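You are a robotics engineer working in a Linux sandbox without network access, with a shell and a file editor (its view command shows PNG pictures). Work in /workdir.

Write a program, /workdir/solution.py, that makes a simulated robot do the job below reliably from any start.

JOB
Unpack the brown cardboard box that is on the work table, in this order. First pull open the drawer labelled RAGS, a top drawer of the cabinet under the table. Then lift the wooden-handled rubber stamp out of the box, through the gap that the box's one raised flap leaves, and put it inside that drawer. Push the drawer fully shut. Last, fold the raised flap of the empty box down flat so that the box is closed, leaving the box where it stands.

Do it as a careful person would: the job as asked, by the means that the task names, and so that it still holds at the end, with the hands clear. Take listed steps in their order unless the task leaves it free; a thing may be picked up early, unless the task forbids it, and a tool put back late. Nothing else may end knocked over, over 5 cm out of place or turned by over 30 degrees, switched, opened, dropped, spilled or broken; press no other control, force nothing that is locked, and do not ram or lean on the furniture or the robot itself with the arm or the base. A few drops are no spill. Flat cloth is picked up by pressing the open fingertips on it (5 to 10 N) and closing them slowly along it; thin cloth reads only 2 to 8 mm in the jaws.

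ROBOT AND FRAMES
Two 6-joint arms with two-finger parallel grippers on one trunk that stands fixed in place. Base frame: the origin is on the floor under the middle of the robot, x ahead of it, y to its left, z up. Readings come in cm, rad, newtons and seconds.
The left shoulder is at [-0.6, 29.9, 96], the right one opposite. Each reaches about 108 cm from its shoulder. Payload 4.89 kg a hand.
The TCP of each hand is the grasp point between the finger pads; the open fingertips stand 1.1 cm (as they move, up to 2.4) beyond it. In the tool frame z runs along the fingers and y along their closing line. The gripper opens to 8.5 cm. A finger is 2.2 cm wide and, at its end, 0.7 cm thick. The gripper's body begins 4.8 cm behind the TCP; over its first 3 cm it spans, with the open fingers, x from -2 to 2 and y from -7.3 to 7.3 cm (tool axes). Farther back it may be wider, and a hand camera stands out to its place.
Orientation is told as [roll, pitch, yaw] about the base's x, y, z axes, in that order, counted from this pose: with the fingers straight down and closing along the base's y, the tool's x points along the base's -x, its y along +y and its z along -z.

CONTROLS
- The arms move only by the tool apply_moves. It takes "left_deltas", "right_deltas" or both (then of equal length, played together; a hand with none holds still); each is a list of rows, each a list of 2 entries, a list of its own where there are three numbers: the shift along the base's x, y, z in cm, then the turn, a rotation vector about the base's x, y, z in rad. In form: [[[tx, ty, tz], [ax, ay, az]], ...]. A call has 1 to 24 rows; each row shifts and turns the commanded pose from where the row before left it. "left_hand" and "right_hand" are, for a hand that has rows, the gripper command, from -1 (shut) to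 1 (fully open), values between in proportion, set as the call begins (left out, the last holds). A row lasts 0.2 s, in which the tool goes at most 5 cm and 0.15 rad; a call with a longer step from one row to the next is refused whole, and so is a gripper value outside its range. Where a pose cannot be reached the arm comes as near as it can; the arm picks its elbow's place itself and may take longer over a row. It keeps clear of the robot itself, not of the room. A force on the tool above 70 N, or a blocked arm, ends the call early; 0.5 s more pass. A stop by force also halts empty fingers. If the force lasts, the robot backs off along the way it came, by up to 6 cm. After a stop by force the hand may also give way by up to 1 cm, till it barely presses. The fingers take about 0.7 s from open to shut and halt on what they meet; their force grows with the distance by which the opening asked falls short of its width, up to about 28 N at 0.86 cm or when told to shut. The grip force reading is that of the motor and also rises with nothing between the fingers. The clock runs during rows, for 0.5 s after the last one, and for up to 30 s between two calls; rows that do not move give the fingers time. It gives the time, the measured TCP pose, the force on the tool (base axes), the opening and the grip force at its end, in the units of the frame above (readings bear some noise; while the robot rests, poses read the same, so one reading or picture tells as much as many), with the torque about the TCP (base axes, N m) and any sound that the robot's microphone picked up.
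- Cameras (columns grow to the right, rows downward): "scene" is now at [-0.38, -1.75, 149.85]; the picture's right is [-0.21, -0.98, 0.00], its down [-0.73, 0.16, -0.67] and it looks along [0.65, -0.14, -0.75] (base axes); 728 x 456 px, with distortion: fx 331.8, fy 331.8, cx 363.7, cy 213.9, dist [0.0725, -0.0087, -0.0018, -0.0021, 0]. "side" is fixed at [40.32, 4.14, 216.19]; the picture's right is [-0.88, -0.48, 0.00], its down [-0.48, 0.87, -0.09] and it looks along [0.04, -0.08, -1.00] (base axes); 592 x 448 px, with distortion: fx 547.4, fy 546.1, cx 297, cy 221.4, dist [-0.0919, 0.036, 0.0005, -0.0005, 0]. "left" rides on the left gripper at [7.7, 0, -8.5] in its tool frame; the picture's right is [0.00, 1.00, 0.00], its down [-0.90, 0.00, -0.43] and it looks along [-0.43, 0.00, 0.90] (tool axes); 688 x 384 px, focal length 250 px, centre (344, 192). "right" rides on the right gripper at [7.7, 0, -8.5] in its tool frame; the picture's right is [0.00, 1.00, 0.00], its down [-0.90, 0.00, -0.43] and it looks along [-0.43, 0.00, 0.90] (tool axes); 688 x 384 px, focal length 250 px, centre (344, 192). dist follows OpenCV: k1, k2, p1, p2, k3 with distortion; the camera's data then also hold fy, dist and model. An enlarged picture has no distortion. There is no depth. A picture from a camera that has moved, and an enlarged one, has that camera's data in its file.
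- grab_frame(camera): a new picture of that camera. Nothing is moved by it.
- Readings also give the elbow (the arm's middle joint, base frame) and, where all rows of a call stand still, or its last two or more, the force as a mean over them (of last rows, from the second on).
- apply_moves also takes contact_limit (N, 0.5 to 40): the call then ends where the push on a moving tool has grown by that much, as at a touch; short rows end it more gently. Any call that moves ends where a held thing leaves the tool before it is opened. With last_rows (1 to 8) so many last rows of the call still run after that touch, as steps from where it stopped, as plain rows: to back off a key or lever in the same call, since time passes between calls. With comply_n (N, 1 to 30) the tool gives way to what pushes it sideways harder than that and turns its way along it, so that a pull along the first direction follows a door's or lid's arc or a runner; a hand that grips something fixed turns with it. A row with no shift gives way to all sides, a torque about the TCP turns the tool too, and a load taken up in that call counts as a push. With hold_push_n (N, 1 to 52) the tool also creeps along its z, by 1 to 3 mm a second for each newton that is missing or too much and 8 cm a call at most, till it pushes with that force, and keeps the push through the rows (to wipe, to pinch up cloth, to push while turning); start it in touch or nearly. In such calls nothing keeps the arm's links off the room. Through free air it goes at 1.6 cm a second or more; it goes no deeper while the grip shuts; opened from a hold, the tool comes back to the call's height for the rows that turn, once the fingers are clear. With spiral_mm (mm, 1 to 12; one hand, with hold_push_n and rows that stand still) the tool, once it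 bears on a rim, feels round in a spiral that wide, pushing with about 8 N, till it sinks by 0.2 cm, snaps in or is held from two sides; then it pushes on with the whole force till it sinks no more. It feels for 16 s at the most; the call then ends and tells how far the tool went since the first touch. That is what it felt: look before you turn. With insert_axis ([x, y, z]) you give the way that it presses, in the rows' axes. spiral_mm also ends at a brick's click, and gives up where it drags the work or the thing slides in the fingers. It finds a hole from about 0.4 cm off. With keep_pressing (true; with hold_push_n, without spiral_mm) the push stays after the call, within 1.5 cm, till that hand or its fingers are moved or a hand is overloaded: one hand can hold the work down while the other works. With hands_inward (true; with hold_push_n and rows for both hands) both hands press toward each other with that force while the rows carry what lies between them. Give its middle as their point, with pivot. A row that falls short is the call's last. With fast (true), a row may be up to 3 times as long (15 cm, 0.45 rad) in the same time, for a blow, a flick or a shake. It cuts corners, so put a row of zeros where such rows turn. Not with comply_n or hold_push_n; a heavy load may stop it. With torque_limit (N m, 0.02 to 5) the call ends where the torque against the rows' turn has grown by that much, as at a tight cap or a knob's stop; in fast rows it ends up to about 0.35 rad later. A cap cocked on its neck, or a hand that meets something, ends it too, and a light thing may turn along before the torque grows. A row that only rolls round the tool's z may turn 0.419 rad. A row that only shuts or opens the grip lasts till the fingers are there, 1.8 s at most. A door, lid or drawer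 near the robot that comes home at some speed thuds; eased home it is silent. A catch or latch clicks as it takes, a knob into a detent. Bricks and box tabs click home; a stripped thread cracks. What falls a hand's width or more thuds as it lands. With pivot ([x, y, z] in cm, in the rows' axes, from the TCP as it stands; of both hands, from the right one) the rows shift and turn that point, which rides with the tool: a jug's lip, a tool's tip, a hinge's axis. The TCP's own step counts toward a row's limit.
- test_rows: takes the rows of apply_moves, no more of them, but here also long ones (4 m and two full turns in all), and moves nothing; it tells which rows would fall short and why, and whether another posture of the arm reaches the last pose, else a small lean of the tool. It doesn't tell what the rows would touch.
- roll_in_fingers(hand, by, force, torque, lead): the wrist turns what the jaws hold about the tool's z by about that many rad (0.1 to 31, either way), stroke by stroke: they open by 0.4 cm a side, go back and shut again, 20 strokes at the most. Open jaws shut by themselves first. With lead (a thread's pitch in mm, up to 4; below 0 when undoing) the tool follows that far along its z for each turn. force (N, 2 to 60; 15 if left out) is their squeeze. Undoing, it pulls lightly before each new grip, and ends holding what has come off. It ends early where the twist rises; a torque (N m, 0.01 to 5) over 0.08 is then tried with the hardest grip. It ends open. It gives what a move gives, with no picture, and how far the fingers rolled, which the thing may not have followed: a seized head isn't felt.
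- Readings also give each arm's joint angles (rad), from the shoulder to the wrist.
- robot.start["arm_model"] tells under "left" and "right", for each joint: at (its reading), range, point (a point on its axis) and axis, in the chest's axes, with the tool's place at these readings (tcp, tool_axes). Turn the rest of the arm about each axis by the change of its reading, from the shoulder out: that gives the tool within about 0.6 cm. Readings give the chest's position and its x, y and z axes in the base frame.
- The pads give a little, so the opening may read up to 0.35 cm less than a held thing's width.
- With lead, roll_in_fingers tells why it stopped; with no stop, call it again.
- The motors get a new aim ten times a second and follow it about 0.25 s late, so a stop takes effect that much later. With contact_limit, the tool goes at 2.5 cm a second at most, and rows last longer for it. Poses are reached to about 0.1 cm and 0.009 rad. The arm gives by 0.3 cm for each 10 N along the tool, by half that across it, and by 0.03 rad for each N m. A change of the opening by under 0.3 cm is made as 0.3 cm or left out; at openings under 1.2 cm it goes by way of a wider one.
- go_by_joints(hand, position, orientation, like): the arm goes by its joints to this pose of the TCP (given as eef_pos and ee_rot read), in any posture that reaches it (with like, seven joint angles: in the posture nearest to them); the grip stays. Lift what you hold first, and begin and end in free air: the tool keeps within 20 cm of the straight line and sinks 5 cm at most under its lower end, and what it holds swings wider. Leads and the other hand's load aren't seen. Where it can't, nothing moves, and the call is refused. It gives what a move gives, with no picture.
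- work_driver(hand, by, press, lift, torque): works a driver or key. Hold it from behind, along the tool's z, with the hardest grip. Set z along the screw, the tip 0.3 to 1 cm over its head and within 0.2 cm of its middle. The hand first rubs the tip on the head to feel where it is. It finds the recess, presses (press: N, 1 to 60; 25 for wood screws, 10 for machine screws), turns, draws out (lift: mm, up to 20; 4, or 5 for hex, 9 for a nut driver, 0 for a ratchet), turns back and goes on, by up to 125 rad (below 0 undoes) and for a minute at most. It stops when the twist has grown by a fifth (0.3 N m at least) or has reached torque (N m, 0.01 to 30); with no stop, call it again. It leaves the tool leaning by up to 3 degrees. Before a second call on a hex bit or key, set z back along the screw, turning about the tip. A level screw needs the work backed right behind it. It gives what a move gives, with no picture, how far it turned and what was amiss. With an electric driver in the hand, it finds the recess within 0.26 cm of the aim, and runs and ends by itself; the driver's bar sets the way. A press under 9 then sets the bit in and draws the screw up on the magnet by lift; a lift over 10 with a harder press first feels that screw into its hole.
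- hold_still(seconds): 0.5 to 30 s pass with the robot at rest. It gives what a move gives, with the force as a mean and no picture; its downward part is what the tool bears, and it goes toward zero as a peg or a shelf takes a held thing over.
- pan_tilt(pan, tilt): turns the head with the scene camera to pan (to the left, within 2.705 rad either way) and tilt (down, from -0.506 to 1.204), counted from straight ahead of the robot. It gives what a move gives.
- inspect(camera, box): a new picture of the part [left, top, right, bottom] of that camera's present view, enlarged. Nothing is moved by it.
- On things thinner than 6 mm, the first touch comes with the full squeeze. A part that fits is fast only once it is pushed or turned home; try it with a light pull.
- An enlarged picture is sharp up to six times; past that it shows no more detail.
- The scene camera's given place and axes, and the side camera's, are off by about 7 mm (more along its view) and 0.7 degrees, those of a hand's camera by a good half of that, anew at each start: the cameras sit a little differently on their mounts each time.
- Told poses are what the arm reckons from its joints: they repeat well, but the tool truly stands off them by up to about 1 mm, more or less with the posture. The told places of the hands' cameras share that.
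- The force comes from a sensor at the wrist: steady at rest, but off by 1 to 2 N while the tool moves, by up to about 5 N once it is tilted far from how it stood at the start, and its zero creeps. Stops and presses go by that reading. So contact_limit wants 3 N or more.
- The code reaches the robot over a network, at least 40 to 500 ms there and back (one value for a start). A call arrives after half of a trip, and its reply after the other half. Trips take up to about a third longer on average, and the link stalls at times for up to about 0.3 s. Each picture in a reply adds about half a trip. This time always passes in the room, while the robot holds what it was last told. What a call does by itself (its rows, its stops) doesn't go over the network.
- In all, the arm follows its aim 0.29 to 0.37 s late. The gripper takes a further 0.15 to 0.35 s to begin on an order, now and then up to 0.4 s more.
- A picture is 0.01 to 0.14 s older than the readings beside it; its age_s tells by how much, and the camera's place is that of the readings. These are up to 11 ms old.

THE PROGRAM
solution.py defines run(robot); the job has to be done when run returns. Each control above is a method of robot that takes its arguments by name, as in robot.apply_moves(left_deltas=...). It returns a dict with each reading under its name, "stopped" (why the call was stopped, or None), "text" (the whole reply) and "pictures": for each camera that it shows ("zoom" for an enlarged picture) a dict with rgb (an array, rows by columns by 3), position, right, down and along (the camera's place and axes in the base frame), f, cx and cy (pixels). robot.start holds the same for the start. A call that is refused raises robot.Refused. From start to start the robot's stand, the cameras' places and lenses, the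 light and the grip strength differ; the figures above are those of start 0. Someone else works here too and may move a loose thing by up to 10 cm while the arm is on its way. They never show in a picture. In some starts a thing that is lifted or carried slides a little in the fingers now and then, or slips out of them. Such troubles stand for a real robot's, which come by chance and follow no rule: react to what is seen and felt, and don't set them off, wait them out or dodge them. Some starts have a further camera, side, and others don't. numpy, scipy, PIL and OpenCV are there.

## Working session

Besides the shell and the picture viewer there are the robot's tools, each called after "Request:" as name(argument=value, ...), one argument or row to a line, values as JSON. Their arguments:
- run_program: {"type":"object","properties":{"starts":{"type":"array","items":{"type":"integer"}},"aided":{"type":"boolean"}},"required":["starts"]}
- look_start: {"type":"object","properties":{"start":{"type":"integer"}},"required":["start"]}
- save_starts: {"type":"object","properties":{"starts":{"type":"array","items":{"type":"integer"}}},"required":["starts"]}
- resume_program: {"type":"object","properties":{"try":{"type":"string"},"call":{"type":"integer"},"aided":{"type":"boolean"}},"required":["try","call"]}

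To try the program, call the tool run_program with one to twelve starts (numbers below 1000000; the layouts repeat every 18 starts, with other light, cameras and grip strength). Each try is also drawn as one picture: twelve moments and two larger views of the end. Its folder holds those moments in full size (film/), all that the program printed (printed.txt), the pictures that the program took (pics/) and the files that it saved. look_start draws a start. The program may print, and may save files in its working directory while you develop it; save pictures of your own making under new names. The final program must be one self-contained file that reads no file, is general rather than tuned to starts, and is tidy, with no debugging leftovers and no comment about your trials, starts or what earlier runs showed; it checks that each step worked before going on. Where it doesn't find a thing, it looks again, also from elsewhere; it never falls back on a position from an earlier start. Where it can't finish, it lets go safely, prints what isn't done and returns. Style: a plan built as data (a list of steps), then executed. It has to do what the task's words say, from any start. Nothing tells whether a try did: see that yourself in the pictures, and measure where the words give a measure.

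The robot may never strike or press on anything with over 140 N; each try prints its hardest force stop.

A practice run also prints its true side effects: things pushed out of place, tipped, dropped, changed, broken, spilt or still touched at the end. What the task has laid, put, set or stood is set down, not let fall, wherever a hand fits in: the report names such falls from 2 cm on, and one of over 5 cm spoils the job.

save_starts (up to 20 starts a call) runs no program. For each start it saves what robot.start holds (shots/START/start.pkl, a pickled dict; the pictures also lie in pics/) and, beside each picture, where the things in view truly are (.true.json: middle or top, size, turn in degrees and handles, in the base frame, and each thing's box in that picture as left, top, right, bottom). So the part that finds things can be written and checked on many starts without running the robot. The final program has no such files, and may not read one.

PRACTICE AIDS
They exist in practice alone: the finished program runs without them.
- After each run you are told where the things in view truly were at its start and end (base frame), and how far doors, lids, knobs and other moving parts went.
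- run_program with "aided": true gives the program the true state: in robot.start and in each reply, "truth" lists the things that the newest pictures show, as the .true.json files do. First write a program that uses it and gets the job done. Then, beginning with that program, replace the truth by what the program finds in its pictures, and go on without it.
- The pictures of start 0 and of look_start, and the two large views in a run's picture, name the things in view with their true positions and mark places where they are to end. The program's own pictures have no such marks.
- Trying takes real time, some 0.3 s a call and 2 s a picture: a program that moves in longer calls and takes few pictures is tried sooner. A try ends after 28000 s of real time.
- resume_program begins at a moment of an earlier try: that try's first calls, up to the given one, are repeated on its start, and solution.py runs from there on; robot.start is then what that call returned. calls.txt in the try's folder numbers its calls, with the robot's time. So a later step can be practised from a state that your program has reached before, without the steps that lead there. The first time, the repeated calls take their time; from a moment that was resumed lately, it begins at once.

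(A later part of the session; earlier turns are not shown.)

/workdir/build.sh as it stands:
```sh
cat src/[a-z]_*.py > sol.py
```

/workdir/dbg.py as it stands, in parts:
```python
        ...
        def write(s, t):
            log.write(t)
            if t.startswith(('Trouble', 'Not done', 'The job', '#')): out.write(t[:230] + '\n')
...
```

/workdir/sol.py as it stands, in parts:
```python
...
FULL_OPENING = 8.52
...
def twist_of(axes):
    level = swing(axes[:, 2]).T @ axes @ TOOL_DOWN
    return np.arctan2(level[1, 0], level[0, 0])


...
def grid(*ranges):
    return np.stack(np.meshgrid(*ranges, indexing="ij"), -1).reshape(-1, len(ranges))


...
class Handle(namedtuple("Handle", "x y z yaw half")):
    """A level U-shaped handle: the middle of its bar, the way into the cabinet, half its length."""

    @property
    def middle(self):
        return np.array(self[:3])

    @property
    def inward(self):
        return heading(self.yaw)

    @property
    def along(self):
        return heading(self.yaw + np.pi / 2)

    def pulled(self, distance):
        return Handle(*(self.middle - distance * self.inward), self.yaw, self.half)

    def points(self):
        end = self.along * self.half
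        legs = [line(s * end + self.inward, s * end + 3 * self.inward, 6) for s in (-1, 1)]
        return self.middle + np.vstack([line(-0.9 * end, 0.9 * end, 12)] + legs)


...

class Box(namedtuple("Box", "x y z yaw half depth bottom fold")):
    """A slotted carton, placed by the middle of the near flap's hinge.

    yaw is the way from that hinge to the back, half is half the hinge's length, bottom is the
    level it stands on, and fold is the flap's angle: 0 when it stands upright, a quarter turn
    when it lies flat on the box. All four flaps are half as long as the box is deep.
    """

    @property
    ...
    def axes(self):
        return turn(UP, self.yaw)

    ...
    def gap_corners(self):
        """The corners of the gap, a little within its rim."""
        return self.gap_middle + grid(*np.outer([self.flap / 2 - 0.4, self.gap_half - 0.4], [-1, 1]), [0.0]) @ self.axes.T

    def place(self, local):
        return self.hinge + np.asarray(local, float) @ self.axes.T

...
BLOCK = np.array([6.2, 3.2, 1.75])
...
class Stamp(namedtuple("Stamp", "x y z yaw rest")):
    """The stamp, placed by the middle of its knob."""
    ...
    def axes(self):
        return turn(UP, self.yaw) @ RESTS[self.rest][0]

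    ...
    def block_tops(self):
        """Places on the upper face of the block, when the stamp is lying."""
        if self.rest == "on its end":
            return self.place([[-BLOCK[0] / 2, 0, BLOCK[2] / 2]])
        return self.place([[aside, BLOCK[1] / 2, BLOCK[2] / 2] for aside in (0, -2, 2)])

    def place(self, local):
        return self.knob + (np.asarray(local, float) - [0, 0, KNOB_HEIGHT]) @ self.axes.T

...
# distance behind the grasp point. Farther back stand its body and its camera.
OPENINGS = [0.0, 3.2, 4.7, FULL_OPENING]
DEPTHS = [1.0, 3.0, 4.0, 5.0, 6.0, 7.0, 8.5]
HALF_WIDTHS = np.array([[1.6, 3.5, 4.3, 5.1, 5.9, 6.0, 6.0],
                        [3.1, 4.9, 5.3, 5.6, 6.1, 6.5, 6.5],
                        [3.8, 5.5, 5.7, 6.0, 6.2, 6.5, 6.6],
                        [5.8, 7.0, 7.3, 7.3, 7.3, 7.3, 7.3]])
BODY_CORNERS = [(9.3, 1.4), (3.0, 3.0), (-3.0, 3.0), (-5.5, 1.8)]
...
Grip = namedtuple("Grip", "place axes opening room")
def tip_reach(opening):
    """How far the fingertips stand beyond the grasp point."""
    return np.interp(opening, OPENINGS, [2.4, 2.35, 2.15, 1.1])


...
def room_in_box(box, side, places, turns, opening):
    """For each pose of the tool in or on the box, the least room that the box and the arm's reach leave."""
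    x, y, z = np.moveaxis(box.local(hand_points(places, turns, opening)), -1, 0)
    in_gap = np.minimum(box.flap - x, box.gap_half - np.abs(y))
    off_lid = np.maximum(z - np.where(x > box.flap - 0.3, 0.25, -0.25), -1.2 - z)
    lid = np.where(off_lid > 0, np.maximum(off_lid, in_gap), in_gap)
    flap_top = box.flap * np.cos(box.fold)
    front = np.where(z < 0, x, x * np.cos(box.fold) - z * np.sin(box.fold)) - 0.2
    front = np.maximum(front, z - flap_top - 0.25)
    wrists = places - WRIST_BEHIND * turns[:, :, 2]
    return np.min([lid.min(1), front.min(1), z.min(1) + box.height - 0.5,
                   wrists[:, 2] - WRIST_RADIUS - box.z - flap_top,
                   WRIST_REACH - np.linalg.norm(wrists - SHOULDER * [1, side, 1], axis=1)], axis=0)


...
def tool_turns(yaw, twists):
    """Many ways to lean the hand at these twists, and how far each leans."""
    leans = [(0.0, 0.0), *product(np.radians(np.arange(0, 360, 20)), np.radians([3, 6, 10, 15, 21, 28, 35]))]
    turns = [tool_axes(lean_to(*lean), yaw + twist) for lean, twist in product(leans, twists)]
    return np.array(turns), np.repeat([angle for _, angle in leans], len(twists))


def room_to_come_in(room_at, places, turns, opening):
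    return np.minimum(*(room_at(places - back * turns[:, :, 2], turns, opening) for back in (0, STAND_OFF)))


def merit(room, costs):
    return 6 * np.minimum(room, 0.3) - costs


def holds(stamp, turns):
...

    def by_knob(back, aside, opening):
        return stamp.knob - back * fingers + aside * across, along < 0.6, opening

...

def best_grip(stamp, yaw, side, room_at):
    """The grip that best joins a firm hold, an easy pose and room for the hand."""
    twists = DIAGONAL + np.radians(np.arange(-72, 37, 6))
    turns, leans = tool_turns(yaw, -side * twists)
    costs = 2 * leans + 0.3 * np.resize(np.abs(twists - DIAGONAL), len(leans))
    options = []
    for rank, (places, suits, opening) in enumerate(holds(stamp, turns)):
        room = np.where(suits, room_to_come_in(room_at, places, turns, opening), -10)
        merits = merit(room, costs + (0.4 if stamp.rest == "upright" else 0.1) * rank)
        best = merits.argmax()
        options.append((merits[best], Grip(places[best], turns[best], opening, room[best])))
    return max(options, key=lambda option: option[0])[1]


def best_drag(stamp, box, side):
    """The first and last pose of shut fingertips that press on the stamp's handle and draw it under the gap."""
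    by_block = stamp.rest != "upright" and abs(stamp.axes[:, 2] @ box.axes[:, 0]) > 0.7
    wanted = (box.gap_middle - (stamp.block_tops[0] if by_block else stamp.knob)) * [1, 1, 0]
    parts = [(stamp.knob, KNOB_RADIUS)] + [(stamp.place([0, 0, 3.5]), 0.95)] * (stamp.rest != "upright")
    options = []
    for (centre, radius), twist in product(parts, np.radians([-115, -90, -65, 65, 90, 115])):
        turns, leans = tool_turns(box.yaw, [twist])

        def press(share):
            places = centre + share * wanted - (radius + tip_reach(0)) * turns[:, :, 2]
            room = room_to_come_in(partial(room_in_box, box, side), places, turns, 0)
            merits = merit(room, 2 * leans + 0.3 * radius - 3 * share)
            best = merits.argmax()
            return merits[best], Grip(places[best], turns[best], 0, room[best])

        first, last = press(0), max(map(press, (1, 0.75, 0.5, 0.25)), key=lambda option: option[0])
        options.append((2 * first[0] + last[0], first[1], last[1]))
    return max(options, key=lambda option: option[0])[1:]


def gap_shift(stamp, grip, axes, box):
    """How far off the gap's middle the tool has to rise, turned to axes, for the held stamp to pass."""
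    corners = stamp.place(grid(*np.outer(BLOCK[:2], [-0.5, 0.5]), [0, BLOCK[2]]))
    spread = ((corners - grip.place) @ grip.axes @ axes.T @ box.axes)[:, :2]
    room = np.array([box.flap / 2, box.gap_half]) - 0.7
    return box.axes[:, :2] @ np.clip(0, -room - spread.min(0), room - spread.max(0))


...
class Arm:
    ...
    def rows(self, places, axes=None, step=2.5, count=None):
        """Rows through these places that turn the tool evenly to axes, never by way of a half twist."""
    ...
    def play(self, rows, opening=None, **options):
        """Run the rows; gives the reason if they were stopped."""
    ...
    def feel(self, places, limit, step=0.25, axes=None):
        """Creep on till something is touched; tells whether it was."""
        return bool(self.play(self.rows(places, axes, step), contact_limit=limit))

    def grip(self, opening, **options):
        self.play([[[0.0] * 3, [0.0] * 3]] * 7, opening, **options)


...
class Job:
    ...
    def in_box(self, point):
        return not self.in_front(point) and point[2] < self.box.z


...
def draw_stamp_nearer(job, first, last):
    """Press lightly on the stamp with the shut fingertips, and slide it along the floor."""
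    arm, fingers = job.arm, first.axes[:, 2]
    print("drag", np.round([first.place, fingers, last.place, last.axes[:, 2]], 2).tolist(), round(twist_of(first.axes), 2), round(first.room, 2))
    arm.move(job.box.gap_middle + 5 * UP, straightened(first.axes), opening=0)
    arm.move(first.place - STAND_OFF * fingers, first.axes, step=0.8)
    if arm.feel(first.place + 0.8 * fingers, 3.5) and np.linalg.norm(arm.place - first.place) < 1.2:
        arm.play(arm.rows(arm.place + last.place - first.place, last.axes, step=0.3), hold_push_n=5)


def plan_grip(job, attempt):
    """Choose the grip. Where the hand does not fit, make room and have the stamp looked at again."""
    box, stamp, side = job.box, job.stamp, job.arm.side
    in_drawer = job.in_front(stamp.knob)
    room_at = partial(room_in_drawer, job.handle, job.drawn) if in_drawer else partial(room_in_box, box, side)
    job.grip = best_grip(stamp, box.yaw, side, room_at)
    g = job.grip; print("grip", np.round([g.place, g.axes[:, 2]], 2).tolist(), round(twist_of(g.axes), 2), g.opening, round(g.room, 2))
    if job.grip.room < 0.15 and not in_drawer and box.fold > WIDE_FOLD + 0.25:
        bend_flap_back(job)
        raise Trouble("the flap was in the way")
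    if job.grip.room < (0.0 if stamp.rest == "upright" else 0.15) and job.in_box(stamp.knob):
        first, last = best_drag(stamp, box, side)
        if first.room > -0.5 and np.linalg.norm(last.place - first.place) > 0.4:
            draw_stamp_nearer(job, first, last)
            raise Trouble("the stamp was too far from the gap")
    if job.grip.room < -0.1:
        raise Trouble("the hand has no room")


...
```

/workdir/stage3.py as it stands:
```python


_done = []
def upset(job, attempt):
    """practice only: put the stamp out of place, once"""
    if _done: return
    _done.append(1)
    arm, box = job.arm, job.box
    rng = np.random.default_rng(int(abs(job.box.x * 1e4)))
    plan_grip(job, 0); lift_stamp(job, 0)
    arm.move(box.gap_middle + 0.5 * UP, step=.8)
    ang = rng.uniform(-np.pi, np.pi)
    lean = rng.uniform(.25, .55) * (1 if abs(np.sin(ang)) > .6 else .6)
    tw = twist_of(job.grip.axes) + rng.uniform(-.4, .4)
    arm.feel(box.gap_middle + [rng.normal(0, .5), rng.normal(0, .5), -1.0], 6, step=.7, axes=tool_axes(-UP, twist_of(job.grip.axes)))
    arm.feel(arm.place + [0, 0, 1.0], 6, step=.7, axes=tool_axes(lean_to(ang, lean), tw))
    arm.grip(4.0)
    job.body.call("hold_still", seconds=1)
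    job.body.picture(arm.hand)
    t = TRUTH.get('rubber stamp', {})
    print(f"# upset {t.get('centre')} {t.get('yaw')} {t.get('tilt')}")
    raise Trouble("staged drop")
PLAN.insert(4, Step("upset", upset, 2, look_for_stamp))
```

```bash
cd /workdir && python - <<'EOF'
s=open('src/c_box.py').read()
s=s.replace('''class Box(namedtuple''','''CARD_THICKNESS = 0.35


class Box(namedtuple''',1)
s=s.replace('''    @property
    def gap_middle(self):
        return self.place([self.flap / 2, 0, 0])
''','''    @property
    def gap_depth(self):
        return self.flap - CARD_THICKNESS

    @property
    def gap_middle(self):
        return self.place([self.gap_depth / 2, 0, 0])
''')
s=s.replace('''        return self.gap_middle + grid(*np.outer([self.flap / 2 - 0.4, self.gap_half - 0.4], [-1, 1]), [0.0]) @ self.axes.T
''','''        return self.place(grid([0.4, self.gap_depth - 0.2], [0.5 - self.gap_half, self.gap_half - 0.5], [0.0]))
''')
open('src/c_box.py','w').write(s)

s=open('src/e_grasp.py').read()
s=s.replace("OPENINGS = [0.0, 3.2, 4.7, FULL_OPENING]","OPENINGS = [0.0, 3.2, 4.7, 6.5]")
s=s.replace("[3.1, 4.9, 5.3, 5.6, 6.1, 6.5, 6.5]","[3.1, 4.8, 5.2, 5.6, 6.1, 6.5, 6.5]").replace("[3.8, 5.5, 5.7, 6.0, 6.2, 6.5, 6.6]","[3.8, 5.5, 5.7, 6.0, 6.25, 6.5, 6.6]")
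s=s.replace("[5.8, 7.0, 7.3, 7.3, 7.3, 7.3, 7.3]","[4.6, 6.2, 6.4, 6.5, 6.55, 6.65, 6.7]")
s=s.replace("[2.4, 2.35, 2.15, 1.1]","[2.4, 2.35, 2.15, 1.8]")
s=s.replace('''    in_gap = np.minimum(box.flap - x, box.gap_half - np.abs(y))
    off_lid = np.maximum(z - np.where(x > box.flap - 0.3, 0.25, -0.25), -1.2 - z)
    lid = np.where(off_lid > 0, np.maximum(off_lid, in_gap), in_gap)
''','''    lid = np.inf
    for inside, level in ((box.gap_depth - x, 0.6), (box.gap_half - np.abs(y), -0.1)):
        off = np.maximum(z - level, -1.2 - z)
        lid = np.minimum(lid, np.where(off > 0, np.maximum(off, inside), inside))
''')
s=s.replace("x * np.cos(box.fold) - z * np.sin(box.fold)) - 0.2","x * np.cos(box.fold) - z * np.sin(box.fold)) - 0.05")
a=s.index('    def by_knob');b=s.index('def best_grip')
s=s[:a]+'''    def by_knob(back, aside, off_centre, least_opening):
        places = stamp.knob - back * fingers + aside * across + off_centre * closing
        return places, along < 0.6, least_opening + 2 * abs(off_centre)

    if stamp.rest == "upright":
        return [by_knob(0.2, 0, 0, 4.7), by_knob(0.9, 0, 0, 4.2), *(by_knob(1.5, a, 0, 3.9) for a in (0, -0.7, 0.7))]
    return [*((top - (tip_reach(3) - 0.9) * fingers, along > 0.94, 3.0) for top in stamp.block_tops),
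            *(by_knob(1.7, aside, off, 3.9) for off in (0, -0.4, 0.4, -0.8, 0.8, -1.2, 1.2) for aside in (0, -0.7, 0.7))]


'''+s[b:]
s=s.replace('''        room = np.where(suits, room_to_come_in(room_at, places, turns, opening), -10)
        merits = merit(room, costs + (0.4 if stamp.rest == "upright" else 0.1) * rank)
''','''        room = np.full(len(turns), -10.0)
        if suits.any():
            room[suits] = room_to_come_in(room_at, places[suits], turns[suits], opening)
        merits = merit(room, costs + (0.4 if stamp.rest == "upright" else 0.01) * rank)
''')
a=s.index('def best_drag');b=s.index('def gap_shift')
s=s[:a]+'''def best_pull(stamp, box, side):
    """The first and last pose of shut fingertips that hook behind the lying stamp's block and draw it under the gap."""
    handle = stamp.axes[:, 2]
    part = stamp.block_tops[0] if abs(handle @ box.axes[:, 0]) > 0.7 else stamp.knob - 0.3 * handle
    wanted = (box.gap_middle - part) * [1, 1, 0]
    pull = max(-wanted @ handle, 0)
    options = []
    for sign, twist in product((-1, 1), np.radians([-115, -90, -65, 65, 90, 115])):
        aside, corner = sign * stamp.axes[:, 0], stamp.place([sign * 0.95, 0.5, BLOCK[2]])
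        shift = min(wanted @ aside, 0.7 * pull) * aside - pull * handle
        turns, leans = tool_turns(box.yaw, [twist])

        def hook(share, play):
            places = corner + share * shift - tip_reach(0) * turns[:, :, 2]
            for way in (aside, handle):
                x, y, z = (way @ turns).T
                places = places + np.outer(1.1 * np.abs(x) + 0.7 * np.abs(y) + np.maximum(z, 0) + play, way)
            room = room_to_come_in(partial(room_in_box, box, side), places, turns, 0)
            merits = merit(room, 2 * leans + 0.5 * np.linalg.norm(wanted - share * shift))
            best = merits.argmax()
            return merits[best], Grip(places[best], turns[best], 0, room[best])

        first, last = hook(0, 0.3), max((hook(share, 0) for share in (1, 0.7, 0.4)), key=lambda option: option[0])
        options.append((first[0] + last[0], first[1], last[1]))
    return max(options, key=lambda option: option[0])[1:]


'''+s[b:]
s=s.replace("room = np.array([box.flap / 2, box.gap_half]) - 0.7","room = np.array([box.gap_depth / 2, box.gap_half]) - 0.7")
open('src/e_grasp.py','w').write(s)
s=open('src/g_steps.py').read()
s=s.replace('''    """Press lightly on the stamp with the shut fingertips, and slide it along the floor."""''','''    """Hook the shut fingertips behind the lying stamp's block, and slide it along the floor."""''')
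s=s.replace('''    if arm.feel(first.place + 0.8 * fingers, 3.5) and np.linalg.norm(arm.place - first.place) < 1.2:
        arm.play(arm.rows(arm.place + last.place - first.place, last.axes, step=0.3), hold_push_n=5)
''','''    arm.feel(first.place, 4)
    if np.linalg.norm(arm.place - first.place) < 0.7:
        arm.feel(last.place, 6, step=0.35, axes=last.axes)
''')
s=s.replace('''    if job.grip.room < (0.0 if stamp.rest == "upright" else 0.15) and job.in_box(stamp.knob):
        first, last = best_drag(stamp, box, side)
''','''    if job.grip.room < 0.15 and stamp.rest == "on its side" and job.in_box(stamp.knob):
        first, last = best_pull(stamp, box, side)
''')
open('src/g_steps.py','w').write(s)
EOF
sh build.sh; cat > t_g2.py <<'EOF'
from sol import *
import time
np.set_printoptions(precision=2,suppress=True,linewidth=200)
def B(bx,by,f=-.8): return Box(bx+.15,by-.05,105.55,0,18.28,26.68,94.1,f)
cases=[(61.8,-6,65.8,-12.7,-.59,-1),(66.8,4,73.2,10.5,3.37,1),(61.8,-6,69.4,1.6,3.09,-1),(66.8,-6,70.9,-13.6,.09,-1),(66.8,-6,74.9,1.3,2.96,-1),(56.8,-6,65.3,-14.8,.2,-1),(61.8,-6,64.4,-12.4,5.86,-1),(66.8,4,72.2,11.2,3.59,1),(66.8,-6,76.2,-12.6,.3,-1),(61.8,-6,67.5,-13.1,-.07,-1),(66.8,-6,71.7,-4.1,.28,-1)]
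for bx,by,x,y,yaw,side in cases:
    box=B(bx,by);st=Stamp(x,y,96.2,yaw,'on its side')
    t0=time.time();g=best_grip(st,0,side,partial(room_in_box,box,side))
    print('knob',(st.knob-box.gap_middle)[:2],'room',round(g.room,2),'tw',round(np.degrees(twist_of(g.axes))),g.opening,round(time.time()-t0,1),end=' ')
    p,q=best_pull(st,box,side);tip=lambda p:(p.place+2.4*p.axes[:,2]-box.gap_middle)[:2]
    print('hook',tip(p),p.axes[:2,2],round(np.degrees(twist_of(p.axes))),round(p.room,2),'->',tip(q),q.axes[:2,2],round(q.room,2))
box=B(61.8,-6)
for x in (-2,-1.3,-.7,0,.7,1.3,2):
    print(x,[ (lambda g:(round(float(g.room),2),round(g.opening,1)))(best_grip(Stamp(*(box.gap_middle+[x,y,-9.35]),0,'on its side'),0,-1,partial(room_in_box,box,-1))) for y in(-2,-1,0,1,2)])
box=B(61.8,-6,-.12)
for dx in(-.1,0,.1,.2,.4): g=best_grip(Stamp(69+dx,-6,100.7,0,'upright'),0,-1,partial(room_in_box,box,-1));print(g.place,g.axes[:,2],np.degrees(twist_of(g.axes)),g.room)
EOF
python t_g2.py
```

```text
knob [-2.64 -6.65] room -0.0 tw 130 3.0 0.6 hook [-3.42 -3.05] [-0.34 -0.12] 90 0.12 -> [-0.28  3.56] [-0.02  0.1 ] 0.3
knob [-0.25  6.55] room -0.16 tw -88 4.7 0.9 hook [-1.91  3.39] [-0.2   0.17] -90 0.37 -> [-1.32 -3.25] [-0.13 -0.11] 0.42
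knob [0.96 7.65] room -1.14 tw 88 5.5 1.0 hook [3.09 4.76] [0.27 0.23] -90 0.03 -> [ 1.7  -3.06] [ 0.16 -0.06] 0.35
knob [-2.55 -7.55] room -0.55 tw 76 3.9 1.0 hook [-0.77 -4.72] [-0.06 -0.35] 90 0.26 -> [1.63 3.1 ] [0.16 0.06] 0.42
knob [1.45 7.35] room -1.17 tw 154 3.0 0.9 hook [-1.3   5.16] [-0.18  0.31] -90 -0.08 -> [-2.56 -2.47] [-0.26  0.  ] 0.46
knob [ 1.86 -8.75] room -0.83 tw 88 5.5 1.0 hook [-0.88 -6.7 ] [-0.08 -0.46] 90 0.1 -> [-2.6   2.43] [-0.24  0.09] 0.38
knob [-4.04 -6.35] room -0.65 tw 142 3.0 0.7 hook [-0.8  -5.02] [-0.06 -0.35] 90 0.23 -> [ 2.   -0.25] [ 0.2  -0.17] 0.31
knob [-1.25  7.25] room -0.18 tw -88 4.7 0.8 hook [-2.34  3.83] [-0.2   0.17] -90 0.15 -> [-0.75 -3.48] [-0.09 -0.15] 0.27
knob [ 2.75 -6.55] room -0.39 tw 94 5.5 1.1 hook [-0.26 -4.72] [-0.04 -0.25] 90 0.31 -> [-2.91  2.08] [-0.26  0.  ] 0.25
knob [-0.94 -7.05] room -0.25 tw 88 4.7 1.2 hook [-3.04 -4.13] [-0.27 -0.23] 90 0.15 -> [-1.67  3.08] [-0.16  0.06] 0.44
knob [-1.75  1.95] room -0.07 tw 106 3.9 1.3 hook [-0.38  5.39] [-0.06  0.35] -90 0.23 -> [-0.76  5.59] [-0.06  0.35] 0.24
-2 [(-0.06, 5.5), (0.11, 6.3), (0.2, 4.7), (0.17, 4.7), (0.02, 5.5)]
-1.3 [(0.11, 4.7), (0.26, 3.9), (0.24, 3.9), (0.19, 5.5), (0.1, 6.3)]
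-0.7 [(0.11, 5.5), (0.23, 3.9), (0.25, 4.7), (0.19, 3.9), (0.12, 3.9)]
0 [(0.07, 4.7), (0.22, 3.9), (0.28, 3.9), (0.28, 3.9), (0.06, 4.7)]
0.7 [(0.05, 4.7), (0.29, 3.9), (0.23, 4.7), (0.24, 3.9), (0.05, 4.7)]
1.3 [(0.02, 4.7), (0.2, 3.9), (0.2, 4.7), (0.22, 5.5), (0.1, 4.7)]
2 [(-0.03, 3.9), (0.15, 3.9), (0.31, 3.9), (0.19, 6.3), (0.13, 3.9)]
[ 68.9  -6.  100.9] [ 0.  0. -1.] 124.0 0.2911133839354658
[ 68.99  -6.   100.9 ] [ 0.05  0.   -1.  ] 124.0 0.543061826479638
[ 69.09  -6.   100.9 ] [ 0.05  0.   -1.  ] 124.0 0.4668947116172557
[ 69.19  -6.   100.9 ] [ 0.05  0.   -1.  ] 124.0 0.3668947116172472
[ 69.38  -6.   100.9 ] [ 0.1   0.   -0.99] 124.0 0.4641366205073165
```

```bash
cd /workdir && cat sol.py stage3.py dbg.py > solution.py && python -c "import solution"
```

```text
(no output)
```

Request:
run_program(
  starts=[1,2,3,4,6],
  aided=true,
)

```text
start 1: the program ran to its end; ended at 372 s after 173 calls; force stops 0; side effects: none; picture: runs/021_start1/film.png
truly, at the start (base frame, cm): rag drawer middle [64.4, -4.5, 80.0], slid to 0.0 (shut 0.0, open 40.0); rubber stamp middle [64.0, -6.0, 98.5], turned 0.0 degrees; cardboard box front flap middle [56.1, -6.0, 112.2], turned to 6.0 degrees (shut -90.0, open 60.0); cardboard box left flap middle [70.0, 5.6, 105.2], turned to -90.0 degrees (shut -90.0, open 60.0)
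truly, at the end (base frame, cm): rag drawer middle [64.4, -4.5, 80.0], slid to 0.0 (shut 0.0, open 40.0); rubber stamp middle [58.6, -3.9, 77.3], turned 54.0 degrees; cardboard box front flap middle [62.2, -5.5, 105.7], turned to -90.0 degrees (shut -90.0, open 60.0)
truly, parts that move: rag drawer slides from 0 (shut) to 400 (open) mm: 0 at the start, 0 to 219.4 on the way, 0 at the end; cardboard box front flap turns from -90 (shut) to 60 (open) degrees: 6 at the start, -90 to 51.7 on the way, -90 at the end; cardboard box left flap turns from -90 (shut) to 60 (open) degrees: -90 at the start, -90 to -90 on the way, -90 at the end; cardboard box right flap turns from -90 (shut) to 60 (open) degrees: -90 at the start, -90 to -89.8 on the way, -90 at the end; cardboard box back flap turns from -90 (shut) to 60 (open) degrees: -90 at the start, -90 to -90 on the way, -90 at the end; card drawer slides from 0 (shut) to 400 (open) mm: 0 at the start, 0 to 0 on the way, 0 at the end
# upset [61.0, -12.6, 96.2] -15.0 89
Trouble trying to upset: staged drop
Trouble trying to get at the stamp: the flap was in the way
Trouble trying to get at the stamp: the stamp was too far from the gap
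Trouble trying to get at the stamp: the stamp was too far from the gap
Trouble trying to get at the stamp: the stamp was too far from the gap
Trouble trying to get at the stamp: the stamp was too far from the gap
The job is done.

start 2: the program ran to its end; ended at 284 s after 142 calls; force stops 0; side effects: none; picture: runs/021_start2/film.png
truly, at the start (base frame, cm): rag drawer middle [74.4, -4.5, 80.0], slid to 0.0 (shut 0.0, open 40.0); rubber stamp middle [74.0, -6.0, 98.5], turned 0.0 degrees; cardboard box front flap middle [66.1, -6.0, 112.2], turned to 6.0 degrees (shut -90.0, open 60.0)
truly, at the end (base frame, cm): rag drawer middle [74.4, -4.5, 80.0], slid to 0.0 (shut 0.0, open 40.0); rubber stamp middle [71.5, -4.0, 79.9], turned 149.0 degrees; cardboard box front flap middle [73.3, -6.0, 105.7], turned to -90.0 degrees (shut -90.0, open 60.0)
truly, parts that move: rag drawer slides from 0 (shut) to 400 (open) mm: 0 at the start, 0 to 218.8 on the way, 0 at the end; cardboard box front flap turns from -90 (shut) to 60 (open) degrees: 6 at the start, -90 to 43.2 on the way, -90 at the end; cardboard box left flap turns from -90 (shut) to 60 (open) degrees: -90 at the start, -90 to -90 on the way, -90 at the end; cardboard box right flap turns from -90 (shut) to 60 (open) degrees: -90 at the start, -90 to -90 on the way, -90 at the end; cardboard box back flap turns from -90 (shut) to 60 (open) degrees: -90 at the start, -90 to -90 on the way, -90 at the end; card drawer slides from 0 (shut) to 400 (open) mm: 0 at the start, 0 to 0 on the way, 0 at the end
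# upset [72.3, -3.8, 98.5] -16.0 0
Trouble trying to upset: staged drop
Trouble trying to lift the stamp out of the box: the stamp has slipped out of the fingers
Trouble trying to find the stamp: the stamp is not in sight
Trouble trying to get at the stamp: the flap was in the way
The job is done.

start 3: the program ran to its end; ended at 425 s after 177 calls; force stops 0; side effects: none; picture: runs/021_start3/film.png
truly, at the start (base frame, cm): rag drawer middle [74.4, 5.5, 80.0], slid to 0.0 (shut 0.0, open 40.0); rubber stamp middle [74.0, 4.0, 98.5], turned 0.0 degrees; cardboard box front flap middle [66.1, 4.0, 112.2], turned to 6.0 degrees (shut -90.0, open 60.0)
truly, at the end (base frame, cm): rag drawer middle [74.4, 5.5, 80.0], slid to 0.0 (shut 0.0, open 40.0); rubber stamp middle [70.0, 2.1, 77.3], turned -17.0 degrees; cardboard box front flap middle [73.3, 4.0, 105.7], turned to -90.0 degrees (shut -90.0, open 60.0)
truly, parts that move: rag drawer slides from 0 (shut) to 400 (open) mm: 0 at the start, 0 to 219.4 on the way, 0 at the end; cardboard box front flap turns from -90 (shut) to 60 (open) degrees: 6 at the start, -90 to 45.5 on the way, -90 at the end; cardboard box left flap turns from -90 (shut) to 60 (open) degrees: -90 at the start, -90 to -90 on the way, -90 at the end; cardboard box right flap turns from -90 (shut) to 60 (open) degrees: -90 at the start, -90 to -90 on the way, -90 at the end; cardboard box back flap turns from -90 (shut) to 60 (open) degrees: -90 at the start, -90 to -90 on the way, -90 at the end; card drawer slides from 0 (shut) to 400 (open) mm: 0 at the start, 0 to 0 on the way, 0 at the end
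# upset [72.6, 8.8, 96.2] 27.0 89
Trouble trying to upset: staged drop
Trouble trying to get at the stamp: the flap was in the way
Trouble trying to get at the stamp: the stamp was too far from the gap
Trouble trying to lift the stamp out of the box: the fingers missed the stamp
Trouble trying to lift the stamp out of the box: the stamp has slipped out of the fingers
Trouble trying to get at the stamp: the stamp was too far from the gap
The job is done.

start 4: the program ran to its end; ended at 204 s after 98 calls; force stops 0; side effects: none; picture: runs/021_start4/film.png
truly, at the start (base frame, cm): rag drawer middle [69.4, -4.5, 80.0], slid to 0.0 (shut 0.0, open 40.0); rubber stamp middle [69.0, -6.0, 98.5], turned 0.0 degrees; cardboard box front flap middle [61.1, -6.0, 112.2], turned to 6.0 degrees (shut -90.0, open 60.0)
truly, at the end (base frame, cm): rag drawer middle [69.4, -4.5, 80.0], slid to 0.0 (shut 0.0, open 40.0); rubber stamp middle [66.0, -4.5, 79.8], turned -2.0 degrees; cardboard box front flap middle [68.4, -6.0, 105.7], turned to -90.0 degrees (shut -90.0, open 60.0)
truly, parts that move: rag drawer slides from 0 (shut) to 400 (open) mm: 0 at the start, 0 to 218.5 on the way, 0 at the end; cardboard box front flap turns from -90 (shut) to 60 (open) degrees: 6 at the start, -90 to 6 on the way, -90 at the end; cardboard box right flap turns from -90 (shut) to 60 (open) degrees: -90 at the start, -90 to -90 on the way, -90 at the end; cardboard box left flap turns from -90 (shut) to 60 (open) degrees: -90 at the start, -90 to -90 on the way, -90 at the end; cardboard box back flap turns from -90 (shut) to 60 (open) degrees: -90 at the start, -90 to -90 on the way, -90 at the end; card drawer slides from 0 (shut) to 400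 (open) mm: 0 at the start, 0 to 0 on the way, 0 at the end
# upset [67.1, -5.6, 98.5] -9.0 0
Trouble trying to upset: staged drop
The job is done.

start 6: the program ran to its end; ended at 265 s after 138 calls; force stops 0; side effects: stamp was dropped, not set down; rubber stamp was let fall 7 cm into its place; picture: runs/021_start6/film.png
truly, at the start (base frame, cm): rag drawer middle [74.4, -4.5, 80.0], slid to 0.0 (shut 0.0, open 40.0); rubber stamp middle [74.0, -6.0, 98.5], turned 0.0 degrees; cardboard box front flap middle [66.1, -6.0, 112.2], turned to 6.0 degrees (shut -90.0, open 60.0)
truly, at the end (base frame, cm): rag drawer middle [52.5, -4.5, 80.0], slid to 21.89 (shut 0.0, open 40.0); rubber stamp middle [71.0, -12.6, 96.2], turned -8.0 degrees; rag drawer top [62.1, -4.5, 75.7], turned 0.0 degrees; cardboard box front flap middle [62.0, -6.1, 110.4], turned to 44.3 degrees (shut -90.0, open 60.0)
truly, parts that move: rag drawer slides from 0 (shut) to 400 (open) mm: 0 at the start, 0 to 218.9 on the way, 218.9 at the end; cardboard box front flap turns from -90 (shut) to 60 (open) degrees: 6 at the start, 6 to 44.3 on the way, 44.3 at the end; cardboard box left flap turns from -90 (shut) to 60 (open) degrees: -90 at the start, -90 to -90 on the way, -90 at the end; cardboard box right flap turns from -90 (shut) to 60 (open) degrees: -90 at the start, -90 to -90 on the way, -90 at the end; cardboard box back flap turns from -90 (shut) to 60 (open) degrees: -90 at the start, -90 to -90 on the way, -90 at the end; card drawer slides from 0 (shut) to 400 (open) mm: 0 at the start, 0 to 0 on the way, 0 at the end
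# upset [71.1, -12.5, 96.2] -8.0 89
Trouble trying to upset: staged drop
Trouble trying to find the stamp: the stamp is not in sight
Trouble trying to get at the stamp: the flap was in the way
Trouble trying to get at the stamp: the stamp was too far from the gap
Trouble trying to get at the stamp: the stamp was too far from the gap
Trouble trying to get at the stamp: the stamp was too far from the gap
Trouble trying to get at the stamp: the stamp was too far from the gap
Trouble trying to get at the stamp: the stamp was too far from the gap
Not done:
```

```bash
cd /workdir && cat > lg2.py <<'EOF'
import sys,re
for d in sys.argv[1:]:
    print('==',d);on=0;last=''
    for l in open(f'runs/{d}/log.txt'):
        l=l.strip().replace("'",'')
        if 'staged' in l or 'slipped' in l or 'held thing' in l:
            if not on: print(last)
            on=1
        if l.startswith('TRUE stamp'):
            last='TRUE '+re.sub(r'centre: \[.*?\], |handles: ','',l[10:])
            if on: print(last)
        if not on: continue
        if l.startswith('drag'): print(l[:130]);k=2
        if l.startswith('grip'): print('  '+l[:90])
        if 'contact_limit: 4}' in l or 'contact_limit: 6}' in l: print('     ',re.sub(r'apply . n=\d+ |contact_limit: |F \[.*?\]|t=\S+','',l)[:95])
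        if l.startswith('Trouble') and 'far from' not in l: print('  T',l.split(':')[1][:40])
        if l.startswith('flap left'): break
EOF
python lg2.py 021_start1 021_start6 | head -52; python lg2.py 021_start3 021_start2 | grep -v "^      " | head -30
```

```text
== 021_start1
TRUE {yaw: -15.0, tilt: 89, [[60.4, -14.7, 96.2]]}
  T  staged drop
  grip [[61.73, -9.62, 99.23], [0.06, -0.35, -0.93]] 2.79 3.0 -1.78
  T  the flap was in the way
  grip [[61.78, -13.82, 96.97], [-0.08, -0.46, -0.88]] 1.53 6.3 -0.98
drag [[63.03, -12.07, 98.49], [0.08, -0.46, -0.88], [65.21, -3.99, 98.69], [0.26, 0.0, -0.97]] 1.56 -0.32
       {4} at [62.85, -10.48, 101.82] [-0.084, 0.473, 1.541]  op 0.0 stopped in row 3 (right hand): t
TRUE {yaw: -15.0, tilt: 89, [[60.2, -14.6, 96.2]]}
  grip [[61.57, -13.77, 96.97], [-0.08, -0.46, -0.88]] 1.53 6.3 -0.96
drag [[62.82, -12.02, 98.49], [0.08, -0.46, -0.88], [65.0, -3.93, 98.69], [0.26, 0.0, -0.97]] 1.56 -0.32
       {4} at [62.52, -10.57, 101.33] [-0.086, 0.476, 1.538]  op 0.0 stopped in row 5 (right hand): t
TRUE {yaw: -14.0, tilt: 89, [[59.5, -14.7, 96.2]]}
  grip [[60.76, -14.29, 97.17], [-0.1, -0.56, -0.82]] 1.54 6.3 -1.03
drag [[62.29, -12.07, 98.49], [-0.08, -0.46, -0.88], [64.29, -3.94, 98.69], [0.26, 0.0, -0.97]] 1.57 -0.28
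       {4} at [62.27, -12.05, 98.52] [0.09, 0.474, 1.595]  op 0.0
       {6} at [64.24, -3.96, 98.66] [-0.26, 0.005, 1.569]  op 0.0
TRUE {yaw: 39.0, tilt: 89, [[63.5, -8.8, 96.2]]}
  grip [[60.47, -5.18, 98.9], [-0.16, 0.06, -0.98]] 0.9 3.0 0.1
drag [[63.47, -5.6, 98.74], [0.16, 0.06, -0.98], [62.27, -2.48, 98.76], [-0.02, 0.1, -0.99]] -1.58 0.31
       {4} at [63.43, -5.64, 98.75] [0.168, 0.065, -1.575]  op 0.0
       {6} at [62.26, -2.51, 98.77] [-0.016, 0.105, -1.574]  op 0.0
TRUE {yaw: 62.0, tilt: 89, [[63.6, -6.0, 96.2]]}
  grip [[62.48, -6.05, 97.52], [0.04, -0.03, -1.0]] 2.16 5.5 0.18
       {4} at [62.4, -6.06, 97.86] [-0.017, 0.049, 2.155]  op 5.53 stopped in row 11 (right hand): th
TRUE {yaw: 54.0, tilt: 89, [[38.4, -5.2, 77.3]]}
TRUE {yaw: 54.0, tilt: 89, [[60.4, -5.2, 77.3]]}
       {4} at [65.04, -5.9, 108.4] [0.0, -0.181, -0.017]  op 0.0 stopped in row 10 (right hand): the 
== 021_start6
TRUE {yaw: -8.0, tilt: 89, [[70.8, -14.7, 96.2]]}
  T  staged drop
  T  the stamp is not in sight
  grip [[69.77, -13.72, 97.77], [-0.18, -0.31, -0.93]] 1.53 6.3 -2.6
  T  the flap was in the way
  grip [[72.47, -13.69, 97.65], [-0.08, -0.46, -0.88]] 1.64 6.3 -1.2
drag [[73.46, -11.72, 99.22], [0.08, -0.46, -0.88], [75.07, -3.76, 99.42], [0.24, 0.09, -0.97]] 1.57 -0.03
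       {4} at [73.31, -10.54, 101.45] [-0.089, 0.48, 1.541]  op 0.0 stopped in row 7 (right hand): th
TRUE {yaw: -8.0, tilt: 89, [[70.8, -14.7, 96.2]]}
  grip [[72.27, -13.71, 97.65], [-0.08, -0.46, -0.88]] 1.64 6.3 -1.2
drag [[73.27, -11.75, 99.22], [0.08, -0.46, -0.88], [74.98, -3.78, 99.42], [0.24, 0.09, -0.97]] 1.57 -0.13
       {4} at [73.03, -10.43, 101.73] [-0.091, 0.483, 1.548]  op 0.0 stopped in row 5 (right hand): t
TRUE {yaw: -8.0, tilt: 89, [[70.7, -14.7, 96.2]]}
  grip [[72.33, -13.7, 97.65], [-0.08, -0.46, -0.88]] 1.64 6.3 -1.2
drag [[73.33, -11.73, 99.22], [0.08, -0.46, -0.88], [74.94, -3.77, 99.42], [0.24, 0.09, -0.97]] 1.57 -0.03
       {4} at [73.13, -10.63, 101.52] [-0.085, 0.477, 1.55]  op 0.0 stopped in row 7 (right hand): th
  grip [[72.25, -13.7, 97.65], [-0.08, -0.46, -0.88]] 1.64 6.3 -1.19
drag [[73.25, -11.74, 99.22], [0.08, -0.46, -0.88], [74.96, -3.78, 99.42], [0.24, 0.09, -0.97]] 1.57 -0.13
       {4} at [73.1, -10.56, 101.59] [-0.091, 0.476, 1.545]  op 0.0 stopped in row 6 (right hand): th
  grip [[71.64, -13.79, 97.35], [-0.08, -0.46, -0.88]] 1.53 4.7 -1.06
drag [[73.22, -11.64, 98.82], [0.08, -0.46, -0.88], [74.83, -3.68, 99.02], [0.24, 0.09, -0.97]] 1.57 -0.22
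       {4} at [72.97, -10.14, 101.7] [-0.093, 0.482, 1.546]  op 0.0 stopped in row 4 (right hand): th
== 021_start3
TRUE {yaw: 27.0, tilt: 89, [[71.6, 10.7, 96.2]]}
  T  staged drop
  grip [[72.51, 5.17, 99.18], [-0.13, 0.11, -0.98]] -2.37 3.0 -0.36
  T  the flap was in the way
  grip [[72.44, 5.16, 99.18], [-0.13, 0.11, -0.98]] -2.37 3.0 -0.36
drag [[71.12, 7.19, 98.97], [-0.24, 0.09, -0.97], [72.84, 1.06, 99.01], [-0.09, -0.15, -0.98]] -1.57 0.36
TRUE {yaw: 67.0, tilt: 89, [[71.2, 5.8, 96.2]]}
  grip [[75.05, 2.42, 99.15], [0.2, -0.17, -0.97]] -2.06 3.0 0.19
  T  the fingers missed the stamp
TRUE {yaw: 68.0, tilt: 89, [[72.2, 5.4, 96.2]]}
  grip [[72.76, 4.91, 97.77], [-0.08, 0.07, -0.99]] -1.01 3.9 0.21
  T  the stamp has slipped out of the finger
TRUE {yaw: 38.0, tilt: 89, [[72.0, 6.7, 96.2]]}
  grip [[76.26, 3.97, 99.11], [0.36, 0.0, -0.93]] -2.27 3.0 0.1
drag [[71.96, 3.17, 99.01], [-0.16, 0.06, -0.98], [73.17, 1.07, 99.01], [-0.03, -0.17, -0.98]] -1.57 0.44
TRUE {yaw: 55.0, tilt: 89, [[71.9, 4.6, 96.2]]}
  grip [[72.47, 4.18, 97.8], [-0.1, 0.0, -0.99]] -1.01 3.9 0.29
TRUE {yaw: -17.0, tilt: 89, [[48.7, 4.2, 77.3]]}
TRUE {yaw: -17.0, tilt: 89, [[70.6, 4.2, 77.3]]}
== 021_start2
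TRUE {yaw: -16.0, tilt: 0, [[72.3, -3.8, 100.7]]}
  T  staged drop
  grip [[72.52, -3.98, 101.95], [-0.13, 0.11, -0.98]] 1.85 4.2 0.4
  T  the stamp has slipped out of the finger
TRUE {yaw: -34.0, tilt: 26, [[68.8, -12.0, 127.2]]}
TRUE {yaw: -34.0, tilt: 26, [[73.9, -2.1, 127.3]]}
TRUE {yaw: 74.0, tilt: 0, [[70.0, -5.9, 100.7]]}
  T  the stamp is not in sight
  grip [[70.77, -6.48, 101.98], [-0.26, 0.0, -0.97]] 2.37 3.9 0.12
```

```bash
cd /workdir && grep -B7 -A3 "slipped" runs/021_start2/log.txt | cut -c1-175; echo; grep -B4 "missed" runs/021_start3/log.txt | cut -c1-150;  grep -B4 "slipped" runs/021_start3/log.txt | cut -c1-200; ls runs/021_start2; grep -n "" runs/021_start2/calls.txt | sed -n 60,62p | cut -c1-300
```

```text
grip [[72.52, -3.98, 101.95], [-0.13, 0.11, -0.98]] 1.85 4.2 0.4
  t=104.5 apply r n=3 {'right_hand': -0.01} at [73.39, -6.15, 109.03] [-0.002, 0.002, 1.845] F [0.2, 0.3, -0.4] op 4.15 
  t=106.5 apply r n=6 {} at [73.0, -4.3, 105.34] [0.101, -0.143, 1.84] F [-0.2, 0.3, -0.6] op 4.15 
  t=109.2 apply r n=10 {'contact_limit': 4} at [72.46, -4.02, 101.95] [0.101, -0.143, 1.84] F [-0.4, 0.3, 0.2] op 4.15 
  t=111.8 apply r n=7 {'right_hand': -1.0} at [72.46, -4.02, 101.97] [0.101, -0.143, 1.84] F [-0.9, 0.4, 0.6] op 3.12 
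  t=113.0 apply r n=2 {'contact_limit': 8} at [72.7, -4.11, 102.91] [0.101, -0.143, 1.84] F [-1.0, 0.6, -1.5] op 3.12 
  t=114.8 apply r n=5 {'contact_limit': 8} at [73.31, -6.02, 103.74] [-0.002, -0.005, 1.576] F [0.0, 0.4, -1.0] op 3.12 
Trouble trying to lift the stamp out of the box: the stamp has slipped out of the fingers
  t=116.5 apply r n=5 {'contact_limit': 8} at [73.33, -6.03, 105.69] [-0.002, -0.005, 1.578] F [0.1, 0.4, -1.0] op 3.07 
  t=118.7 apply r n=7 {'contact_limit': 8} at [73.43, -6.14, 108.66] [-0.002, -0.005, 1.578] F [-0.1, 0.5, -1.1] op 3.12 
  t=121.1 apply r n=8 {} at [72.48, -6.14, 128.51] [-0.344, 0.007, 1.569] F [0.3, 0.9, -0.9] op 3.12 

  t=187.5 apply l n=8 {} at [74.37, 2.97, 102.61] [0.258, -0.056, -2.058] F [1.0, 0.2, 0.5] op 2.95 
  t=190.9 apply l n=11 {'contact_limit': 4} at [74.96, 2.39, 99.42] [0.257, -0.054, -2.058] F [1.4, -0.1, 0.6] op 2.95 stopped in row 11 (left hand): 
  t=194.6 apply l n=7 {'left_hand': -1.0} at [74.99, 2.5, 99.78] [0.262, -0.053, -2.058] F [0.2, 0.1, 6.3] op 0.0 
  t=197.8 apply l n=7 {'left_hand': -0.3} at [74.99, 2.5, 99.81] [0.262, -0.053, -2.058] F [1.0, -0.1, -0.2] op 3.0 
Trouble trying to lift the stamp out of the box: the fingers missed the stamp
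  t=229.3 apply l n=10 {'contact_limit': 4} at [72.66, 4.86, 97.8] [-0.035, 0.098, -1.004] F [0.3, -0.4, 0.1] op 3.89 
  t=232.2 apply l n=7 {'left_hand': -1.0} at [72.67, 4.87, 97.81] [-0.035, 0.098, -1.004] F [0.5, -0.6, 0.9] op 3.08 
  t=233.6 apply l n=2 {'contact_limit': 8} at [72.84, 4.89, 98.7] [-0.037, 0.098, -1.012] F [-0.2, -0.7, -0.7] op 3.08 
  t=236.1 apply l n=10 {'contact_limit': 8} at [72.94, 5.9, 102.52] [-0.011, 0.014, -1.477] F [0.4, -0.5, -0.2] op 0.0 stopped in row 9 (left hand): the held thing left the tool; the commanded pose is
Trouble trying to lift the stamp out of the box: the stamp has slipped out of the fingers
calls.txt
film
film.png
log.txt
pics
pics.pkl
printed.txt
solution.py
60:60 114.8 s apply_moves
61:61 116.5 s apply_moves
62:62 118.7 s apply_moves
```

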